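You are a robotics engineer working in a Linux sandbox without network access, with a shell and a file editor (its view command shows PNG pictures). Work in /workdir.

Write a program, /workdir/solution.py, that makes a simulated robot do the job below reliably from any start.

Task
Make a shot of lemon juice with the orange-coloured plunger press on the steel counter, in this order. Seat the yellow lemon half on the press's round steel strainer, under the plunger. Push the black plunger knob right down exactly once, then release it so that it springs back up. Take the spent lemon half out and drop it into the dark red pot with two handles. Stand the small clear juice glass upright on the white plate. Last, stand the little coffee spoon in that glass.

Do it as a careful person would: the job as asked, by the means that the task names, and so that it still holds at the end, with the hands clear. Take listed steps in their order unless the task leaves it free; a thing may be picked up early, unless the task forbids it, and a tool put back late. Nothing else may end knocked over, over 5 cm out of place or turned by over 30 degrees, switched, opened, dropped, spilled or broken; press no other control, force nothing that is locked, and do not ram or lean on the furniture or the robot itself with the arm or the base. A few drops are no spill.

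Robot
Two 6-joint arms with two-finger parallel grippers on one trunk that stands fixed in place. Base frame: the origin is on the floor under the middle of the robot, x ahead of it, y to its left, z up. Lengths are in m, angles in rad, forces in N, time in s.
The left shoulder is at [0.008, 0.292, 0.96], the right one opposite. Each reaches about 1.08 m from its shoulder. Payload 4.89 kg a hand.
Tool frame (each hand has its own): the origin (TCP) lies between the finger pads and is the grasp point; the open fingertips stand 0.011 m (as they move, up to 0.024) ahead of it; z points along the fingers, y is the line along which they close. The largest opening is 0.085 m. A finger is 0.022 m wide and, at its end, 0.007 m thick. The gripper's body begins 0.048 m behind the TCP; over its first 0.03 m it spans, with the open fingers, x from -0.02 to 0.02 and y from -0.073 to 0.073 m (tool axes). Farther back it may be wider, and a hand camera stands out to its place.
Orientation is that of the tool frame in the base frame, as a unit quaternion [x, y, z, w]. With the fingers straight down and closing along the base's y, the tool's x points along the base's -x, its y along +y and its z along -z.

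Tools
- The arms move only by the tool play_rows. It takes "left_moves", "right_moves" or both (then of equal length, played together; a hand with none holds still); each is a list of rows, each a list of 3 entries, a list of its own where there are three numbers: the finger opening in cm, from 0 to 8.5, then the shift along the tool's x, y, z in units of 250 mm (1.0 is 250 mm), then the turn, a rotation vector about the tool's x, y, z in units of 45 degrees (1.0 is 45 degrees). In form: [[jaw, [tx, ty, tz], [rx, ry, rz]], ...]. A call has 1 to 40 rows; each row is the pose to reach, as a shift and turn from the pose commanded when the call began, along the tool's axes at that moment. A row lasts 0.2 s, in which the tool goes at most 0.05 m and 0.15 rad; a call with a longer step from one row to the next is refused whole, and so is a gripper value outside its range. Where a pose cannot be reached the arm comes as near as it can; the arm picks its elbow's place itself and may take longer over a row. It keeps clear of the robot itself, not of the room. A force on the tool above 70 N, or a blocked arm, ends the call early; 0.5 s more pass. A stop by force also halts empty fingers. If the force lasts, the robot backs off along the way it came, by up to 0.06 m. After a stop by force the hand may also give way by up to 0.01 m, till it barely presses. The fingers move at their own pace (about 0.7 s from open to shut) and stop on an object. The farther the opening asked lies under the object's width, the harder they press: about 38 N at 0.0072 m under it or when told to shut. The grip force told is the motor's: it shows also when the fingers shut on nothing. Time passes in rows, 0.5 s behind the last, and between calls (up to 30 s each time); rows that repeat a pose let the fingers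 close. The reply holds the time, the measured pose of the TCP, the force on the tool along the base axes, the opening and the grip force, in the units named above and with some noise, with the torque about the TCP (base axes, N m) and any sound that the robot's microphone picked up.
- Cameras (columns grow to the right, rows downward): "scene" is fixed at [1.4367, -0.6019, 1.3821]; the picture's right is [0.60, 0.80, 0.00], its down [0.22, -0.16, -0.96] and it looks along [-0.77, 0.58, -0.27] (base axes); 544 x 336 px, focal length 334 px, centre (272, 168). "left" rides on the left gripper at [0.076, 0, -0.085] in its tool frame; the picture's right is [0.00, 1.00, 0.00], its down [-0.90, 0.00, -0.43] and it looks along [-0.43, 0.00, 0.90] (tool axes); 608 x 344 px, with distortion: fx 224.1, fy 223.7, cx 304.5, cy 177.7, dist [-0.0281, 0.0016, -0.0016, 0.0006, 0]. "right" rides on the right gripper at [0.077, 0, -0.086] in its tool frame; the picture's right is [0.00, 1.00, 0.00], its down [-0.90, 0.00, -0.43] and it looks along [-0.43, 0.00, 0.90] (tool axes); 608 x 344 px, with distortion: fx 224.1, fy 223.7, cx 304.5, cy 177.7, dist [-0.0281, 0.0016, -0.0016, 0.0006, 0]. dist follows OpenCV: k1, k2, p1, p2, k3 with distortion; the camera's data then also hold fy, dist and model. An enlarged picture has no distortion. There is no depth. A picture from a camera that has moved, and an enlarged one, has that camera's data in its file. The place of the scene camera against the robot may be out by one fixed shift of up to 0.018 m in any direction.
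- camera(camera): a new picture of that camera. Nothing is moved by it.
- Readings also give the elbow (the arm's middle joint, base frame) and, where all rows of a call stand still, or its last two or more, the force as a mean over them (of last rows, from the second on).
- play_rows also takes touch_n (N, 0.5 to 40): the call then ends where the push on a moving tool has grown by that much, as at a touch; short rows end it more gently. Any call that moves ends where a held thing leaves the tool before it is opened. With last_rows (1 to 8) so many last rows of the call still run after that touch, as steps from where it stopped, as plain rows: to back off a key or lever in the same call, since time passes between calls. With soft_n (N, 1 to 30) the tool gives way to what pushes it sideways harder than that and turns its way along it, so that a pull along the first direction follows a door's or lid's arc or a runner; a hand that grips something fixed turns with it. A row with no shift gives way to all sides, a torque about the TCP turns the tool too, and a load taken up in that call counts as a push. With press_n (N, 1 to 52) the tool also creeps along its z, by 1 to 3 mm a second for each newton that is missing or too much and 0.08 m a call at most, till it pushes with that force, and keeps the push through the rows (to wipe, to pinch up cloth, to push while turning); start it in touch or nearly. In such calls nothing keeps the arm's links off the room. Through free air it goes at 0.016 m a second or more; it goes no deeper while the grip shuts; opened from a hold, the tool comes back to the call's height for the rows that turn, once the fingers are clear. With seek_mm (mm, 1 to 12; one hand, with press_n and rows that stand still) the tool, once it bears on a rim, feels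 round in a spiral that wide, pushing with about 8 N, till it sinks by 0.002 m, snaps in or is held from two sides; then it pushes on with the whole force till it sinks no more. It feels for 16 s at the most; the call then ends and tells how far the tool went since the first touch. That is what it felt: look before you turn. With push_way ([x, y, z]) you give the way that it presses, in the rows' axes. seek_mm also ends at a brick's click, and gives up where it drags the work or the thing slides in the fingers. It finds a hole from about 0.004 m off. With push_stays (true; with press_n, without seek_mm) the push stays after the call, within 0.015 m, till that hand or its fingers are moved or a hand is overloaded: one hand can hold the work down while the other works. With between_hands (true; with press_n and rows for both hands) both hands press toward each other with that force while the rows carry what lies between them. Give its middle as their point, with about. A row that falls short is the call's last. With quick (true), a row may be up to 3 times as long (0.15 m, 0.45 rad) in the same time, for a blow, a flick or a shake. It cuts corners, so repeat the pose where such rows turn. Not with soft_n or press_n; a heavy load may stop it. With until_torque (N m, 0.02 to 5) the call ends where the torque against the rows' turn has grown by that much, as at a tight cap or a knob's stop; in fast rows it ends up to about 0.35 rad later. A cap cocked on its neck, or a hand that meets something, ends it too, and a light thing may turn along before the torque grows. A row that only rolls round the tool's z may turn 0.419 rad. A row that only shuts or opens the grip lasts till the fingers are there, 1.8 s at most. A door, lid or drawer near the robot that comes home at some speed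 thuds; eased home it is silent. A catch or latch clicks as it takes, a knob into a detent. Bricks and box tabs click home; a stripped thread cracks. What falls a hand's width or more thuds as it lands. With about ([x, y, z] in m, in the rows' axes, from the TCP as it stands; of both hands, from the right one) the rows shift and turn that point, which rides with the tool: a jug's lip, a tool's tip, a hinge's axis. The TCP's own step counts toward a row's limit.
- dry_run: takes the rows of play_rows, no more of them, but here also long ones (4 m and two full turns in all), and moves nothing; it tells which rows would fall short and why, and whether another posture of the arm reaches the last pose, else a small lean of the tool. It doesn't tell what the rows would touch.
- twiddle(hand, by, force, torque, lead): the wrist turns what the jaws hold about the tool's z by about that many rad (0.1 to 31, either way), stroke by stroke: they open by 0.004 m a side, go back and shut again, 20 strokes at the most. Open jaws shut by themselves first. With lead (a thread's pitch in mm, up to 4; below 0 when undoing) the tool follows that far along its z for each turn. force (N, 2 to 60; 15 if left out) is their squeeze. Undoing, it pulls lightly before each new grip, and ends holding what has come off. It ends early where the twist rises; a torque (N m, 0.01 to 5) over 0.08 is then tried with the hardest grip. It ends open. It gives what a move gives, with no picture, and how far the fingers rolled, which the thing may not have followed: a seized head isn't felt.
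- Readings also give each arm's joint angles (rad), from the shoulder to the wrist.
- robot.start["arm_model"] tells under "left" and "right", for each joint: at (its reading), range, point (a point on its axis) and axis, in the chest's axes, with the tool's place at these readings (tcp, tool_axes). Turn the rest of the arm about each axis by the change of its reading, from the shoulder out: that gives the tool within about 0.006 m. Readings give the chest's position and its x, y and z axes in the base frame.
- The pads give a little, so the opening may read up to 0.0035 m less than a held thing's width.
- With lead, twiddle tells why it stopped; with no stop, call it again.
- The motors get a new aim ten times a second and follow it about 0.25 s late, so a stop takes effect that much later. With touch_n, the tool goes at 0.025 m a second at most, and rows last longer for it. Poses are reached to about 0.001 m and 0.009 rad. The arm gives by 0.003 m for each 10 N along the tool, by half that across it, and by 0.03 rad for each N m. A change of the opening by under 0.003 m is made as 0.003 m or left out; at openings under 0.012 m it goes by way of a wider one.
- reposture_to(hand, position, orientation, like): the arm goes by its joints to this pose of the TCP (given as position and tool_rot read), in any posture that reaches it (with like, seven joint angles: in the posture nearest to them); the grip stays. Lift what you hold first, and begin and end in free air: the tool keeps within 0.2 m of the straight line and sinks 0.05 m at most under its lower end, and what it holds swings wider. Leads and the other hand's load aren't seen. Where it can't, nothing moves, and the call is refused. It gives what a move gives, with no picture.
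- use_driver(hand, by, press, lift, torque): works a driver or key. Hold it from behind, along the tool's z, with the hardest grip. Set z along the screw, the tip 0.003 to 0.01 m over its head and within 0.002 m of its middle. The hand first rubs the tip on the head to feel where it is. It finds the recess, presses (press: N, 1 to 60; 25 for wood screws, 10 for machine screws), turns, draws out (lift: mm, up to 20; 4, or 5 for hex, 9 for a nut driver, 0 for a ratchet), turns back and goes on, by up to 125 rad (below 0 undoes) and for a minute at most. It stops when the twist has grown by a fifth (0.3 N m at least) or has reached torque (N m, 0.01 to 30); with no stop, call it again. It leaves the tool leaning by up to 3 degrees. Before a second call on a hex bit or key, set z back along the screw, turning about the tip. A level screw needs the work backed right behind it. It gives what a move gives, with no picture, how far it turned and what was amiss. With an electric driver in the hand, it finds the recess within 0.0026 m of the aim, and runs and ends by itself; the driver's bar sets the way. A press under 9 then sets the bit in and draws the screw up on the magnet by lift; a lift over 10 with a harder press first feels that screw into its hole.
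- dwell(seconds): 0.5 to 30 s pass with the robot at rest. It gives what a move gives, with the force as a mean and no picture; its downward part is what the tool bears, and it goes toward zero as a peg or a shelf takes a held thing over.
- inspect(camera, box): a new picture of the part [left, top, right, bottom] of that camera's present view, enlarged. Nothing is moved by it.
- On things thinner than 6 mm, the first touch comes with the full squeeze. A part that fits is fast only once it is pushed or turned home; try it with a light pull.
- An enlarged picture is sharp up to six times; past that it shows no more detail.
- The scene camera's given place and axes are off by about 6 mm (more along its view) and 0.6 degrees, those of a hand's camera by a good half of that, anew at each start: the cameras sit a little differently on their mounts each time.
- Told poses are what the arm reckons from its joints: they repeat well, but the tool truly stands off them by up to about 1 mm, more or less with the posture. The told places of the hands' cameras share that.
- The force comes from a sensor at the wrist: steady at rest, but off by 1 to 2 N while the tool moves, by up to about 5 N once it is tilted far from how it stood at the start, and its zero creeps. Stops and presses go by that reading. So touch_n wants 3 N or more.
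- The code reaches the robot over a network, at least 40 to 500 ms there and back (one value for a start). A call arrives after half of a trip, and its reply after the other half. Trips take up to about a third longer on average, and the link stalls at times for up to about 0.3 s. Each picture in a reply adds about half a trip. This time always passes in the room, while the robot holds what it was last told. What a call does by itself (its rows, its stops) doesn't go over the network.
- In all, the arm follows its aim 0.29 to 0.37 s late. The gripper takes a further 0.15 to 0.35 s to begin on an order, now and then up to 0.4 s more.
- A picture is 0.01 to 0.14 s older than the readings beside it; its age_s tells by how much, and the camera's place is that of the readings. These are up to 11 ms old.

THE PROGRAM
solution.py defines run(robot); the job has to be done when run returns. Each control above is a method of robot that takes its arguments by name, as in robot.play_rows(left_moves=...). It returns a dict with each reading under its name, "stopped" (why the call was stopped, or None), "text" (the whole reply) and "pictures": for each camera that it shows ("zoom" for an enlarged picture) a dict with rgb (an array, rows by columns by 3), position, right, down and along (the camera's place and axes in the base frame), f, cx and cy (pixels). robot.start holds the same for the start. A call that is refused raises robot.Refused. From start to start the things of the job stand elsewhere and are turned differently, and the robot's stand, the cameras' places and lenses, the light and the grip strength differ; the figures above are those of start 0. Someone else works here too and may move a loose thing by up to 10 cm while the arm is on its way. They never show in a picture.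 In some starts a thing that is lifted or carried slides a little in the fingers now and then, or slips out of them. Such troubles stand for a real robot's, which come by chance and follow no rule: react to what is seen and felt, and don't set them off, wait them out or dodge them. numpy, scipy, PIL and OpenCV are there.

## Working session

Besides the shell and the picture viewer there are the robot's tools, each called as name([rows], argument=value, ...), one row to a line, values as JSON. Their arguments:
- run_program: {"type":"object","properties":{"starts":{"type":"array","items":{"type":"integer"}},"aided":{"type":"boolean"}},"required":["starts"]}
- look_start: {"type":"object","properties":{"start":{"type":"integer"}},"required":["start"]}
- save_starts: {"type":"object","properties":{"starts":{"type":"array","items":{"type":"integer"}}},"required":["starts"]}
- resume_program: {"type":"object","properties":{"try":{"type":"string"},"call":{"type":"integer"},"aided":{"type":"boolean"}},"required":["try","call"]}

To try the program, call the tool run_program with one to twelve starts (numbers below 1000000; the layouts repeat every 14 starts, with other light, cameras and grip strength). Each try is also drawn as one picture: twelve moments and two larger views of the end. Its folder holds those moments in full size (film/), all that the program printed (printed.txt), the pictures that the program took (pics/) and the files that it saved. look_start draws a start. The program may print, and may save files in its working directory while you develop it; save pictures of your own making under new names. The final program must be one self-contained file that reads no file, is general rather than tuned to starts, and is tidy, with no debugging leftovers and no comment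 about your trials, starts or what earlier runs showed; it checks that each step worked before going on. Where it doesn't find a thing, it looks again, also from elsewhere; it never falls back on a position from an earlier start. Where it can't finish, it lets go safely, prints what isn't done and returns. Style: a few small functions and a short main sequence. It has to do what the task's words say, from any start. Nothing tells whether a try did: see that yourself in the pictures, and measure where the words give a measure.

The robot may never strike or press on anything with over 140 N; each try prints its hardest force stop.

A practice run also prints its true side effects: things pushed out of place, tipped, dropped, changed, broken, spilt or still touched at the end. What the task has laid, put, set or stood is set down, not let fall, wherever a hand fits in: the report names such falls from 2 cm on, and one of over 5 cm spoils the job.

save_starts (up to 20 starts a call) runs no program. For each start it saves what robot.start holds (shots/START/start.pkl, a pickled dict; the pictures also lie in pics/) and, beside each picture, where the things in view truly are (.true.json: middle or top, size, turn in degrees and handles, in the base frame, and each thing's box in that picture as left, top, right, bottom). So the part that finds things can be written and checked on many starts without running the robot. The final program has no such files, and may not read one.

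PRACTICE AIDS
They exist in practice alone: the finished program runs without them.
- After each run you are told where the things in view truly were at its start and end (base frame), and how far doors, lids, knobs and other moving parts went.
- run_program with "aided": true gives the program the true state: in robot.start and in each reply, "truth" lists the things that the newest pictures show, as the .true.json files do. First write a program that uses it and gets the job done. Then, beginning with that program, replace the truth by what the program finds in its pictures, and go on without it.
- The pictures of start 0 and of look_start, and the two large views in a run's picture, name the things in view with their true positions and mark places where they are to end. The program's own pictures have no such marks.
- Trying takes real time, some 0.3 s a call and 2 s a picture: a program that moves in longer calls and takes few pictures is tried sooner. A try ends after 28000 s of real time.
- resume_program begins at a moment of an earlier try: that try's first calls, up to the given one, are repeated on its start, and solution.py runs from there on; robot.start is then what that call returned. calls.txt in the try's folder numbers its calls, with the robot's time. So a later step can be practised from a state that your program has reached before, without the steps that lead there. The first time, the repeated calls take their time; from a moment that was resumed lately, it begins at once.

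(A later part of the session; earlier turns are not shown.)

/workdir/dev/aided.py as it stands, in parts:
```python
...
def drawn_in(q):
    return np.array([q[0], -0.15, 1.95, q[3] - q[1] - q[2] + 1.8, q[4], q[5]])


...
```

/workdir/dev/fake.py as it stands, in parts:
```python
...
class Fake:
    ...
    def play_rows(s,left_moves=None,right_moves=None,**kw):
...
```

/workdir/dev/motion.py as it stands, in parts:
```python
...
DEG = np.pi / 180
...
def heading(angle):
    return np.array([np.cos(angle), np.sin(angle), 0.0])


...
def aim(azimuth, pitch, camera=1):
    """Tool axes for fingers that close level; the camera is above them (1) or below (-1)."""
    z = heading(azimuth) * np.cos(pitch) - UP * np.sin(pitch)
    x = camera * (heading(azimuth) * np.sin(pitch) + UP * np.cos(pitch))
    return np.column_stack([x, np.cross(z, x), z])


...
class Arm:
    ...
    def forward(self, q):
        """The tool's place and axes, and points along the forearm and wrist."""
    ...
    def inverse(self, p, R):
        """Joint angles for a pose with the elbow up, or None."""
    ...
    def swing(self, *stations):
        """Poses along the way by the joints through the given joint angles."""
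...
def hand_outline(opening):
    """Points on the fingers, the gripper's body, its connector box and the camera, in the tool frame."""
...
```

```bash
cd /workdir && cut -c1-200 runs/009_start8/printed.txt | grep -v '^PIC' | sed -n 14,92p; tail -3 runs/009_start0/calls.txt; cat > pk.py <<'E'
import sys,pickle
from PIL import Image, ImageDraw
out=sys.argv[1]; cols=int(sys.argv[2]); fs=sys.argv[3:]
W=Image.new('RGB',(608*cols,344*((len(fs)+cols-1)//cols)))
for k,f in enumerate(fs):
    im=Image.fromarray(pickle.load(open(f,'rb'))['pic']['rgb']).resize((608,344)); ImageDraw.Draw(im).text((3,3),f.replace('runs/',''),fill=(255,0,255))
    W.paste(im,(608*(k%cols),344*(k//cols)))
W.save(out)
E
ls runs/009_start8; python3 pk.py /tmp/m.png 3 runs/009_start8/{01,02,03,04,05,06,12,13,14,15,16}*.pkl runs/009_start0/03*.pkl
```

```text
  t=28.0 right p=[0.8782 0.0898 1.0538] err=[ 0.3 -0.2  0.1] F=[-0.2  0.6  0.3] w=0.0851   
  t=28.9 right p=[0.8783 0.0898 1.054 ] err=[ 0.4 -0.2  0.3] F=[-0.4  0.5 -0.1] w=0.0851   
plan right 0.0241 az 50 pitch 55 [0.914 0.012 1.054]
travel 1 0.026
  t=32.2 right p=[0.914  0.0126 1.0541] err=[-0.4  0.8  0.4] F=[ 0.   0.8 -0.3] w=0.0851   
  t=33.1 right p=[0.914  0.011  1.0535] err=[-0.4 -0.8 -0.2] F=[ 0.   1.  -0.4] w=0.0851   
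plan right 0.0189 az 40 pitch 30 [0.971 0.082 0.959]
travel 2 0.063
  t=38.9 right p=[ 0.7561 -0.0131  1.2105] err=[1.  0.5 0.5] F=[ 0.6  1.2 -0.2] w=0.0803   
  t=44.0 right p=[ 0.5557 -0.0542  1.2509] err=[-0.4 -0.1 -0.1] F=[0.4 1.6 0.3] w=0.0803   
  t=49.2 right p=[0.7978 0.0132 1.0568] err=[-0.3  0.7 -1.2] F=[0.  1.3 0.5] w=0.0803   
  t=51.4 right p=[0.8468 0.0261 0.9582] err=[-0.4  0.1  1.2] F=[0.  1.6 0.9] w=0.0803   
  t=52.3 right p=[0.8472 0.0256 0.957 ] err=[-0.  -0.4 -0. ] F=[-0.2  1.4  1.1] w=0.0803   
  t=53.8 right p=[0.8815 0.0552 0.9566] err=[-0.1  0.2 -0.4] F=[-0.4  1.3  0.2] w=0.0803   
  t=56.7 right p=[0.9239 0.0908 0.957 ] err=[ 0.1  0.5 -0. ] F=[-0.2  1.6  0.4] w=0.0803 {'touch_n': 5}  
  t=58.7 right p=[0.9241 0.0907 0.9568] err=[ 0.2 -0.1 -0.2] F=[0.1 1.1 0.3] w=0.0596   
  t=62.0 right p=[0.9707 0.0815 0.9596] err=[-0.1 -0.8  0.6] F=[ 0.   1.9 -0.9] w=0.0596 {'touch_n': 8}  
  t=63.4 right p=[0.9711 0.0817 0.9573] err=[ 0.4  0.2 -0.3] F=[-0.2  1.8 -0.9] w=0.0596 {'touch_n': 4}  
  t=65.5 right p=[0.9711 0.0817 0.9573] err=[0. 0. 0.] F=[-0.1  1.7  0.5] w=0.0799   
  t=67.3 right p=[0.894  0.0179 0.957 ] err=[-0.2  0.2 -0.3] F=[0.7 1.7 0.4] w=0.0799   
== seat_lemon
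plan right 0.0221 az 70 pitch 37 [ 0.861 -0.056  0.912]
travel 1 0.033
  t=70.6 right p=[ 0.8481 -0.0943  0.9929] err=[ 0.4 -0.4  0.8] F=[ 1.   1.5 -0.1] w=0.0759   
  t=71.5 right p=[ 0.847  -0.0938  0.9922] err=[-0.7  0.1  0.1] F=[0.3 1.7 0.9] w=0.0759   
  t=73.1 right p=[ 0.8613 -0.056   0.9463] err=[-0.1  0.3 -0.8] F=[0.6 1.2 0.5] w=0.0759   
  t=76.3 right p=[ 0.8614 -0.0561  0.9128] err=[0.  0.2 0.7] F=[0.3 1.6 1.1] w=0.0759 {'touch_n': 4}  
  t=78.6 right p=[ 0.8614 -0.0561  0.9129] err=[0.  0.  0.1] F=[0.6 2.1 1.2] w=0.0536   
  t=80.1 right p=[ 0.8615 -0.0562  0.9624] err=[ 0.1 -0.1 -0.5] F=[ 0.   2.1 -0.8] w=0.0536   
plan right 0.0112 az 40 pitch 31 [0.972 0.084 1.056]
  t=83.0 right p=[0.8851 0.0093 1.0722] err=[ 0.  -1.1  0.2] F=[ 0.4  1.3 -0.2] w=0.0536   
  t=84.6 right p=[0.9381 0.0561 1.0715] err=[-0.6  0.8 -0.5] F=[ 0.2  1.2 -0.3] w=0.0536   
  t=87.0 right p=[0.9689 0.0817 1.0726] err=[-0.4  0.6  0.6] F=[-0.5  1.1 -0.4] w=0.0536 {'touch_n': 5}  
  t=90.1 right p=[0.9721 0.0827 1.0572] err=[-0.3 -0.9  1.2] F=[0.2 1.3 2.8] w=0.0533 {'touch_n': 3}  
  t=92.1 right p=[0.9723 0.0837 1.0559] err=[ 0.2  1.  -1.3] F=[0.1 1.4 0.6] w=0.0744   
  t=94.7 right p=[0.8854 0.0105 1.0718] err=[ 0.3  0.1 -0.2] F=[0.5 2.  0. ] w=0.0744   
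== push_plunger
plan left 0.0151 az -30 pitch 15 [0.962 0.1   1.337]
travel 1 0.105
  t=100.2 right p=[ 0.7355 -0.3124  1.264 ] err=[0.4 0.2 0.9] F=[-0.2  0.8 -0.1] w=0.0851   
  t=104.3 right p=[ 0.47   -0.3993  1.2995] err=[-0.   0.7 -0.5] F=[ 0.1  0.7 -0.4] w=0.0851   
  t=105.3 right p=[ 0.4694 -0.4     1.2998] err=[-0.6  0.  -0.2] F=[ 0.1  0.4 -0.2] w=0.0851   
travel 1 0.083
  t=110.6 left p=[0.8315 0.2404 1.3532] err=[-0.4 -1.   0.1] F=[ 1.4 -0.1 -1.8] w=0.0   
  t=112.6 left p=[0.8759 0.1499 1.3379] err=[ 0.1 -0.3  1.1] F=[ 2.5 -0.8 -2. ] w=0.0   
  t=113.5 left p=[0.8761 0.1501 1.3361] err=[ 0.3 -0.1 -0.7] F=[ 2.7 -0.8 -1. ] w=0.0   
  t=115.0 left p=[0.9624 0.0997 1.3361] err=[ 0.  -0.5 -0.7] F=[ 2.8 -1.2 -2. ] w=0.0   
  t=118.5 left p=[0.9618 0.1006 1.3065] err=[-0.6  0.9  5.4] F=[ 3.9 -0.9  0. ] w=0.0 {'touch_n': 3} stopped in row 12 (left hand): the force on the tool changed by as much as was asked; the commanded
  t=120.9 left p=[0.9612 0.1008 1.2518] err=[-0.6  0.2  5.3] F=[ 3.4 -0.4  8.8] w=0.0   
  t=122.7 left p=[0.9612 0.1008 1.2455] err=[-0.2 -0.2  1.7] F=[ 4.6 -0.1 12.5] w=0.0   
  t=124.4 left p=[0.9611 0.1008 1.2443] err=[-0.6 -0.3  6.8] F=[ 9.1 -4.  23.1] w=0.0   
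  t=126.2 left p=[0.9609 0.1007 1.2432] err=[-2.1  0.7  6.9] F=[ 9.  -1.3 33.8] w=0.0   
  t=127.9 left p=[0.9606 0.1009 1.2406] err=[-2.2  0.2  5.4] F=[ 7.  -2.2 42.5] w=0.0   
  t=129.5 left p=[0.9605 0.1009 1.2385] err=[-1.4  0.3  5.3] F=[ 6.8 -1.1 50.2] w=0.0   
  t=130.9 left p=[0.9606 0.101  1.2371] err=[-1.1  0.1  2.9] F=[ 6.  -0.9 53.8] w=0.0   
  t=132.0 left p=[0.9603 0.101  1.236 ] err=[-1.3 -0.1  1.8] F=[ 6.7 -3.2 57.8] w=0.0   
  t=133.0 left p=[0.9603 0.101  1.2356] err=[-1.2  0.6  0.9] F=[ 4.6 -2.4 59.4] w=0.0   
  t=137.9 left p=[0.9699 0.0991 1.2545] err=[  9.6  -1.9 -31.1] F=[-1.9 -0.4  7.4] w=0.0   
  t=140.6 left p=[0.8795 0.1492 1.3315] err=[ 3.7 -1.  -5.3] F=[ 3.  -2.2 -1.6] w=0.0   
== discard_lemon
plan left 0.0109 az -20 pitch 55 [0.931 0.315 0.94 ]
travel 1 0.052
  t=147.2 left p=[0.8852 0.1517 1.1366] err=[0.6 0.9 0.3] F=[ 3.2 -1.4 -1.7] w=0.0803   
  t=149.3 left p=[0.8737 0.1502 1.0773] err=[ 0.1 -1.2 -0.6] F=[ 1.9 -0.7 -1.5] w=0.0803   
  t=150.3 left p=[0.8732 0.1524 1.0783] err=[-0.4  1.   0.4] F=[ 3.  -1.  -1.6] w=0.0803   
  t=151.7 left p=[0.9345 0.1168 1.0783] err=[0.3 0.4 0.4] F=[ 2.4 -1.  -1.5] w=0.0803   
  t=154.1 left p=[0.9683 0.0955 1.0768] err=[-0.5 -0.9 -1.1] F=[ 2.2 -0.6 -2. ] w=0.0803 {'touch_n': 5}  
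  t=155.1 left p=[0.9694 0.0964 1.0614] err=[ 0.6 -0.   0.5] F=[ 2.1 -0.4 -2.2] w=0.0803   
  t=158.6 left p=[0.9682 0.0963 1.0505] err=[-0.6 -0.1  1.6] F=[ 1.6 -2.  -1.1] w=0.0803 {'touch_n': 3} stopped in row 13 (left hand): the force on the tool changed by as much as was asked; the comman
  t=159.5 left p=[0.9687 0.0967 1.0516] err=[0.5 0.4 0.1] F=[ 0.8 -2.3 -1.7] w=0.0803   
  t=161.9 left p=[0.969  0.0967 1.0519] err=[0.3 0.  0.3] F=[ 2.4 -0.5 -1.2] w=0.0548  stopped in row 4 (left hand): the held thing left the tool; the commanded pose is now the measured one 
Traceback (most recent call last):
  File "solution.py", line 538, in run
    step(cell)
    ~~~~^^^^^^
16 36.5 s play_rows
17 41.7 s play_rows
18 43.3 s play_rows
01_survey-left.pkl
02_survey-right.pkl
03_press-a.pkl
04_press-b.pkl
05_glass-ready.pkl
06_glass-centred.pkl
07_lemon-ready.pkl
08_lemon-grasp.pkl
09_lemon-held.pkl
10_strainer-front.pkl
11_seated.pkl
12_before-press.pkl
13_pressed.pkl
14_released.pkl
15_spent-ready.pkl
16_spent-grasp.pkl
calls.txt
film
film.png
pics
printed.txt
solution.py
```

View /tmp/m.png

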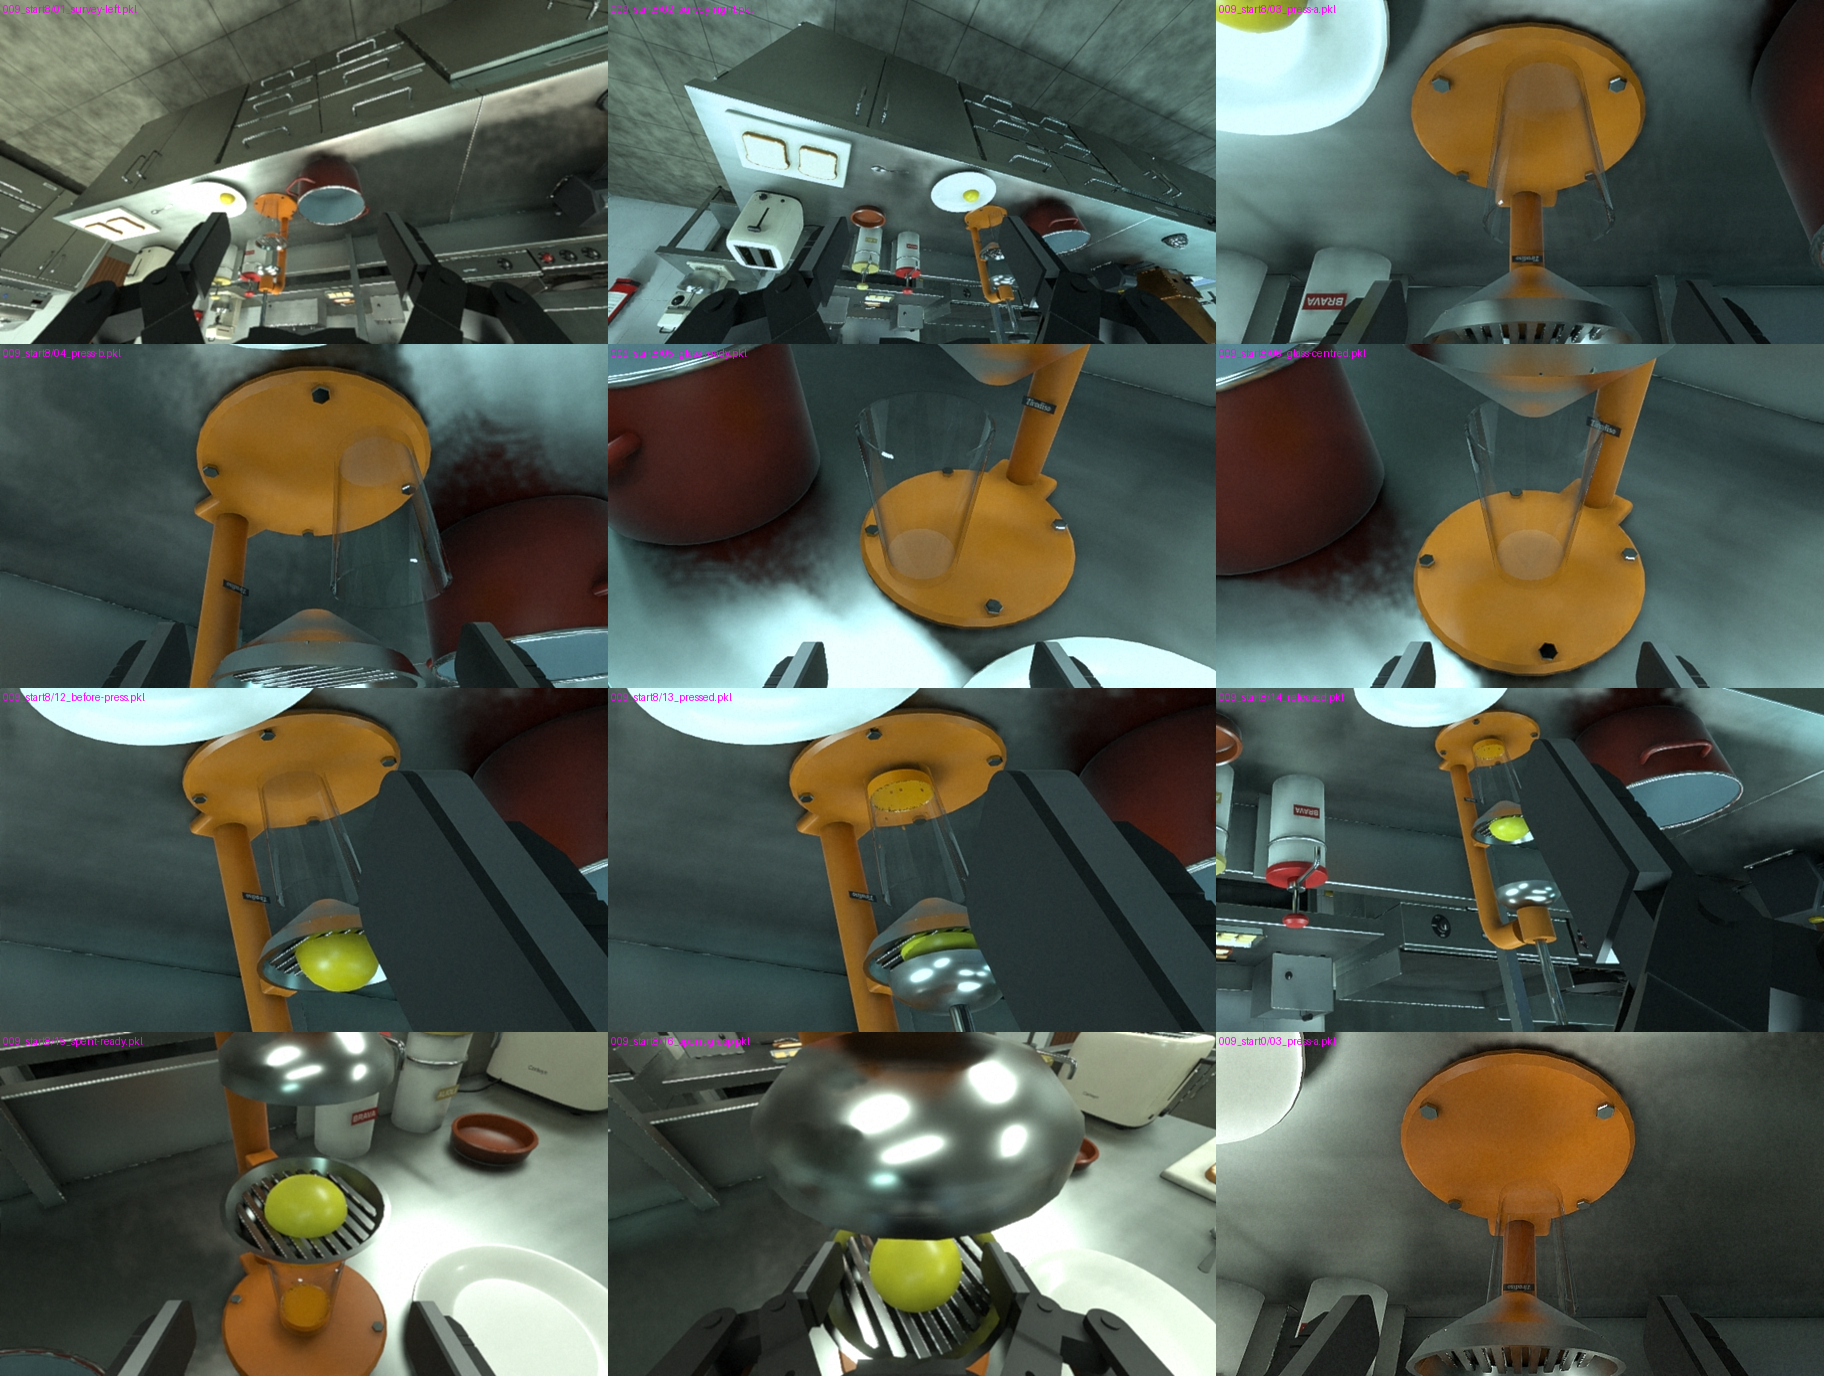

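```bash
cd /workdir && cat > dev/e2.py <<'E'

def run(robot):
    arm = Arm(robot, 'right'); arm.jaw = 0.08
    print(arm.q.round(2))
    goal = arm.inverse(np.array([0.923, 0.05, 0.957]) - 0.112 * heading(-30 * DEG), aim(-30 * DEG, 20 * DEG))
    print(goal.round(2))
    way = arm.swing(drawn_in(goal), goal)[:22]
    rows = [[8.0, (arm.R.T @ (p - arm.p) / 0.25).tolist(), (Rot.from_matrix(arm.R.T @ R).as_rotvec() / (45 * DEG)).tolist()] for p, R in way]
    print(robot.dry_run(right_moves=rows)['text'])
    for p, R in way[::2]:
        q = arm.inverse(p, R); b = arm.forward(q)[2]; H = p + hand_outline(0.08) @ R.T
        print(q.round(2), np.linalg.norm(H[:, None] - b[None, :12], axis=2).min().round(3))
    print(robot.play_rows(right_moves=rows)['text'])
E
cat dev/motion.py dev/aided.py dev/e2.py > solution.py
```

```text
(no output)
```

resume_program(try="009_start0", call=17, aided=true)

```text
start 0: the program ran to its end; ended at 43 s after 2 calls; force stops 0; side effects: none; picture: runs/010_start0/film.png
truly, at the start (base frame, m): lemon half middle [0.744, -0.206, 0.902], turned -83.0 degrees; citrus press strainer top [0.88, 0.04, 1.034], turned 90.0 degrees; citrus press plunger middle [0.88, 0.04, 1.193], slid to -0.0 (shut 0.0, open 0.086); enamel pot middle [0.774, 0.434, 0.94], turned -40.0 degrees; small glass middle [0.923, 0.05, 0.942], turned -157.0 degrees; serving platter middle [0.739, -0.167, 0.894], turned -83.0 degrees; coffee spoon middle [0.716, -0.408, 0.885], turned 67.0 degrees
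truly, at the end (base frame, m): lemon half middle [0.744, -0.206, 0.902], turned -83.0 degrees; citrus press strainer top [0.88, 0.04, 1.034], turned 90.0 degrees; citrus press plunger middle [0.88, 0.04, 1.193], slid to -0.0 (shut 0.0, open 0.086); enamel pot middle [0.774, 0.434, 0.94], turned -40.0 degrees; small glass middle [0.923, 0.05, 0.942], turned -157.0 degrees; serving platter middle [0.739, -0.167, 0.894], turned -83.0 degrees; coffee spoon middle [0.716, -0.408, 0.885], turned 67.0 degrees
truly, parts that move: citrus press plunger slides from 0 (shut) to 86 (open) mm: -0 at the start, -0 to -0 on the way, -0 at the end; brava sauce pump head slides from 0 (shut) to 30 (open) mm: -0 at the start, -0 to -0 on the way, -0 at the end; napkin drawer slides from 0 (shut) to 400 (open) mm: 0 at the start, 0 to 0 on the way, 0 at the end
[ 0.58 -0.15  1.94  2.5   2.32 -1.98]
[ 0.69  1.24  0.65  2.67  2.65 -2.4 ]
right hand would fall short: row 4, 5, 6, 7, 8, 9, 10, 11, 12, 13, 14, 15, 16, 17, 18, 19, 20, 21, 22 (row 4: the arm would meet the robot's body; short by 0.006 m and 0.035 rad; no clear posture reaches the last pose from here; it does with the tool turned by [0.07, -0.052, 0.244] rad about the base axes)
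[ 0.6  -0.15  1.95  2.51  2.39 -2.07] 0.068
[ 0.64 -0.15  1.95  2.54  2.52 -2.24] 0.066
[ 0.69 -0.15  1.95  2.57  2.65 -2.4 ] 0.05
[ 0.69 -0.09  1.9   2.57  2.65 -2.4 ] 0.05
[ 0.69 -0.03  1.84  2.58  2.65 -2.4 ] 0.05
[ 0.69  0.02  1.79  2.58  2.65 -2.4 ] 0.05
[ 0.69  0.08  1.73  2.59  2.65 -2.4 ] 0.05
[ 0.69  0.14  1.68  2.59  2.65 -2.4 ] 0.05
[ 0.69  0.2   1.63  2.59  2.65 -2.4 ] 0.05
[ 0.69  0.26  1.57  2.6   2.65 -2.4 ] 0.05
[ 0.69  0.31  1.52  2.6   2.65 -2.4 ] 0.05
t: 43.4
left_position: [0.4704, 0.4001, 1.3]
left_tool_rot: [0.17, 0.967, -0.033, 0.19]
left_contact_force: [-1.7, 0.6, 0.1]
left_ft_torque: [-0.02, -0.25, -0.01]
left_gripper_width: 0.0853
left_grasp_force: 0.1
left_joint angles: [-0.461, -0.398, 0.0, 1.59, 1.466, 1.293, -0.768]
left_elbow: [-0.085, 0.3411, 1.3521]
right_position: [0.4838, -0.1781, 1.2612]
right_tool_rot: [0.798, -0.254, 0.537, 0.099]
right_contact_force: [1.7, 0.3, 0.5]
right_ft_torque: [0.08, 0.13, -0.11]
right_gripper_width: 0.0803
right_grasp_force: 0.1
right_joint angles: [0.66, -0.147, 0.0, 1.95, 2.552, 2.559, -2.283]
right_elbow: [0.006, -0.453, 1.38]
right hand out of reach, approached as far as the arm can: row 4 (row 4: the arm would meet the robot's body; short by 0.006 m and 0.035 rad)
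right joints allow a turn about the tool's z of: [5.236, -0.698]
chest position: [-0.0, 0.0, 0.96]
chest axes: [[1.0, 0.0, 0.0], [0.0, 1.0, 0.0], [0.0, 0.0, 1.0]]
```

```bash
cd /workdir && ls && ls runs && cat dev/motion.py
```

```text
dev
meas.py
mont.py
pics
pk.py
runs
shots
solution.py
start0
summ.py
002_start10
002_start8
003_start10
004_start0
005_start0
006_start0
007_start0
008_start0
009_start0
009_start8
010_start0
"""Make a shot of lemon juice with the plunger press and serve it on the plate with a spoon."""
from itertools import product

import cv2
import numpy as np
from scipy import ndimage, optimize
from scipy.spatial.transform import Rotation as Rot

UP = np.array([0.0, 0.0, 1.0])
DEG = np.pi / 180

COUNTER = 0.88
BASE_TOP, BASE_R = COUNTER + 0.012, 0.087
GRATE, STRAINER_RIM, STRAINER_R = COUNTER + 0.154, COUNTER + 0.16, 0.058
KNOB_TOP, STROKE = COUNTER + 0.415, 0.086
PLATE_FLOOR, PLATE_RIM, PLATE_R = COUNTER + 0.009, COUNTER + 0.028, 0.107
POT_RIM, POT_R = COUNTER + 0.12, 0.1
LEMON_R = 0.029
GLASS_H, GLASS_R = 0.1, 0.033
OPEN = 0.085
POST = np.array([0.0965, 0, 0])
LOW_THINGS = COUNTER + 0.03

SHOULDER = np.array([0.06, -0.42, 0.96])
UPPER_ARM, FOREARM, WRIST_OFFSET, WRIST_LINK, HAND = 0.425, 0.392, 0.134, 0.1, 0.242
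JOINT_LOW = np.array([-2.9, -1.6, 0.25, -1.1, 0.3, -3.02])
JOINT_HIGH = np.array([2.9, 1.9, 2.7, 4.7, 2.8, 3.02])


class Trouble(Exception):
    """A step did not work."""


def heading(angle):
    return np.array([np.cos(angle), np.sin(angle), 0.0])


def at(point, z):
    return np.array([point[0], point[1], z])


def apart(a, b):
    return np.hypot(a[0] - b[0], a[1] - b[1])


def aim(azimuth, pitch, camera=1):
    """Tool axes for fingers that close level; the camera is above them (1) or below (-1)."""
    z = heading(azimuth) * np.cos(pitch) - UP * np.sin(pitch)
    x = camera * (heading(azimuth) * np.sin(pitch) + UP * np.cos(pitch))
    return np.column_stack([x, np.cross(z, x), z])


def line(start, end, step=0.04, turn=0.13):
    """Poses along the straight way between two poses, without the first."""
    (p0, R0), (p1, R1) = start, end
    spin = Rot.from_matrix(R0.T @ R1).as_rotvec()
    n = int(np.ceil(max(1, np.linalg.norm(p1 - p0) / step, np.linalg.norm(spin) / turn)))
    return [(p0 + (p1 - p0) * t, R0 @ Rot.from_rotvec(spin * t).as_matrix()) for t in np.arange(1, n + 1) / n]


def route(poses, **pace):
    return [pose for a, b in zip(poses, poses[1:]) for pose in line(a, b, **pace)]


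def tip_reach(opening):
    """How far the fingertips stand ahead of the TCP."""
    return 0.011 + 0.013 * np.sqrt(max(0.0, 1 - (opening / OPEN) ** 2))


class Arm:
    def __init__(self, robot, side):
        self.robot, self.side, self.jaw = robot, side, OPEN
        self.mirror = np.array([1, 1 if side == 'right' else -1, 1])
        self.read(robot.start)

    def read(self, reply):
        self.p = np.array(reply[self.side + '_position'])
        self.R = Rot.from_quat(reply[self.side + '_tool_rot']).as_matrix()
        self.q = np.delete(reply[self.side + '_joint angles'], 2)
        self.force = np.array(reply[self.side + '_contact_force'])
        self.width = reply[self.side + '_gripper_width']

    def forward(self, q):
        """The tool's place and axes, and points along the forearm and wrist."""
        out, inward = heading(q[0]), heading(q[0] + np.pi / 2)
        elbow = SHOULDER + UPPER_ARM * (np.sin(q[1]) * out + np.cos(q[1]) * UP)
        end = elbow + FOREARM * (np.sin(q[1] + q[2]) * out + np.cos(q[1] + q[2]) * UP)
        slope = q[3] - q[1] - q[2]
        link = np.cos(slope) * out + np.sin(slope) * UP
        z = np.sin(q[4]) * np.cross(inward, link) + np.cos(q[4]) * inward
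        x = -link * np.cos(q[5]) - np.cross(z, link) * np.sin(q[5])
        wrist = end + WRIST_OFFSET * inward
        bones = np.vstack([np.linspace(elbow, end, 8), np.linspace(end - 0.02 * inward, wrist, 4),
                           np.linspace(wrist - 0.015 * link, wrist + WRIST_LINK * link, 4)]) * self.mirror
        x, z = x * self.mirror, z * self.mirror
        return bones[-1] + HAND * z, np.column_stack([x, np.cross(z, x), z]), bones

    def inverse(self, p, R):
        """Joint angles for a pose with the elbow up, or None."""
        x, z = R[:, 0] * self.mirror, R[:, 2] * self.mirror
        centre = p * self.mirror - HAND * z - SHOULDER
        swing = np.arctan2(centre[1], centre[0]) - np.arcsin(min(1, WRIST_OFFSET / np.hypot(*centre[:2])))
        out = heading(swing)
        slope = np.arctan2(z @ out, -z[2])
        link = np.cos(slope) * out + np.sin(slope) * UP
        wrist = centre - WRIST_LINK * link
        far, high = wrist @ out, wrist[2]
        bend = np.arccos(np.clip((far ** 2 + high ** 2 - UPPER_ARM ** 2 - FOREARM ** 2) / (2 * UPPER_ARM * FOREARM), -1, 1))
        lean = np.arctan2(far, high) - np.arctan2(FOREARM * np.sin(bend), UPPER_ARM + FOREARM * np.cos(bend))
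        q = np.array([swing, lean, bend, slope + lean + bend, np.arccos(z @ heading(swing + np.pi / 2)),
                      np.arctan2(-x @ np.cross(z, link), -x @ link)])
        return q if np.all((q > JOINT_LOW) & (q < JOINT_HIGH)) else None

    def play(self, poses, jaw=None, **options):
        """Run through poses; tells whether a touch ended the move."""
        self.jaw = self.jaw if jaw is None else jaw
        for first in range(0, len(poses), 22):
            rows = [[float(100 * self.jaw), (self.R.T @ (p - self.p) / 0.25).tolist(),
                     (Rot.from_matrix(self.R.T @ R).as_rotvec() / (45 * DEG)).tolist()]
                    for p, R in poses[first:first + 22]]
            reply = self.robot.play_rows(**{self.side + '_moves': rows}, **options)
            self.read(reply)
            log(self, reply, poses[first:first + 22][-1], options)
            if reply['stopped']:
                if 'as much as was asked' in reply['stopped']:
                    return True
                raise Trouble(reply['stopped'])
        return False

    def go(self, *poses, jaw=None, step=0.04, turn=0.13, **options):
        return self.play(route([(self.p, self.R), *poses], step=step, turn=turn), jaw, **options)

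    def shift(self, by, **options):
        return self.go((self.p + by, self.R), **options)

    def grip(self, jaw):
        self.play([(self.p, self.R)] * 4, jaw)

    def swing(self, *stations):
        """Poses along the way by the joints through the given joint angles."""
        poses, stations = [], [self.q, *stations]
        for a, b in zip(stations, stations[1:]):
            change = np.abs(b - a)
            n = int(np.ceil(max(1, np.linalg.norm(change[:3]) / 0.04, np.linalg.norm(change) / 0.11)))
            poses += [self.forward(q)[:2] for q in np.linspace(a, b, n + 1)[1:]]
        return route([(self.p, self.R), *poses], step=0.048, turn=0.145)


def grid(*ranges):
    return np.array(list(product(*[np.linspace(*r) for r in ranges])))


def hand_outline(opening):
    """Points on the fingers, the gripper's body, its connector box and the camera, in the tool frame."""
    tip, half = tip_reach(opening), opening / 2
    finger = np.vstack([grid((-0.011, 0.011, 2), (half, half + 0.008, 2), (tip, tip - 0.038, 4)),
                        grid((-0.015, 0.015, 2), (half, half + 0.032, 3), (tip - 0.05, tip - 0.05, 1))])
    barrel = [0.0385 * heading(a) + z * UP for a in np.arange(16) * np.pi / 8 for z in (-0.106, -0.13, -0.16, -0.2)]
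    camera = [(x, y, z) for x, z in ((0.1, -0.108), (0.076, -0.119), (0.066, -0.097), (0.079, -0.091), (0.092, -0.085))
              for y in (-0.015, 0, 0.015)]
    stalk = [(x, 0, z) for x, z in ((0.045, -0.113), (0.055, -0.109))]
    return np.vstack([finger, finger * [1, -1, 1], grid((-0.02, 0.02, 2), (-0.073, 0.073, 9), (-0.048, -0.095, 4)),
                      barrel, grid((-0.055, -0.037, 2), (-0.018, 0.018, 2), (-0.084, -0.122, 3)), camera, stalk])


def distance(points, places):
    """How far each point is from the counter and from what stands on or over it."""
    x, y, z = points.T - np.array([[0], [0], [COUNTER]])

    def radius(centre):
        return np.hypot(x - centre[0], y - centre[1])

    def corner(a, b):
        return np.hypot(np.maximum(a, 0), np.maximum(b, 0)) + np.minimum(np.maximum(a, b), 0)

    def cylinder(centre, r, bottom, top):
        return corner(radius(centre) - r, np.maximum(z - top, bottom - z))

    if 'press' not in places:
        return z
    press = places['press']
    gaps = [corner(press[0] - 0.245 - x, z),
            corner(press[0] - 0.02 - x, np.maximum(0.53 - z, press[1] + 0.18 - y)),
            corner(press[0] + 0.17 - x, np.maximum(z - 0.3, y - press[1] + 0.15)),
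            cylinder(press, BASE_R, -1, 0.017), cylinder(press + POST, 0.015, -1, 0.305),
            np.maximum(cylinder(press, STRAINER_R, 0.118, 0.16), 0.574 * (radius(press) - 0.007) - 0.819 * (z - 0.118)),
            np.maximum(cylinder(press, 0.043, 0.245, 0.272), 0.7 * (radius(press) - 0.043 + z - 0.252)),
            cylinder(press, 0.02, 0.27, 0.305), cylinder(press, 0.008, 0.27, 0.4), cylinder(press, 0.03, 0.395, 0.415)]
    if 'pot' in places:
        gaps += [corner(np.abs(radius(places['pot']) - POT_R + 0.003) - 0.003, z - 0.12),
                 corner(np.abs(radius(places['pot']) - 0.122) - 0.023, np.abs(z - 0.083) - 0.013)]
    if 'plate' in places:
        gaps += [np.maximum(cylinder(places['plate'], 0.11, -1, 0.028),
                            0.9 * (z - 0.028) + 0.44 * (0.11 - radius(places['plate'])))]
    if 'glass' in places:
        gaps += [cylinder(places['glass'], GLASS_R, -1, 0.112)]
    return np.min(gaps, axis=0)


def clearance(arm, poses, places, opening=OPEN, fingers=True):
    """The least gap between arm and things along the poses; -1 where the arm cannot follow them."""
    angles = [arm.inverse(*pose) for pose in poses]
    if any(q is None for q in angles) or np.abs(np.diff(angles, axis=0)).max(initial=0) > 2:
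        return -1.0
    outline = hand_outline(opening)
    outline = outline if fingers else outline[outline[:, 2] < -0.02]
    hand = np.vstack([p + outline @ R.T for p, R in poses])
    bones = np.vstack([arm.forward(q)[2] for q in angles])
    gaps = [distance(hand, places), distance(bones, places) - 0.048]
    if 'press' in places:
        far = np.linalg.norm((bones - places['press'])[:, :2], axis=1) > 0.35
        gaps.append(bones[far & (bones[:, 0] > places['press'][0] - 0.28), 2] - 0.048 - LOW_THINGS)
    return min(gap.min(initial=1) for gap in gaps)
```

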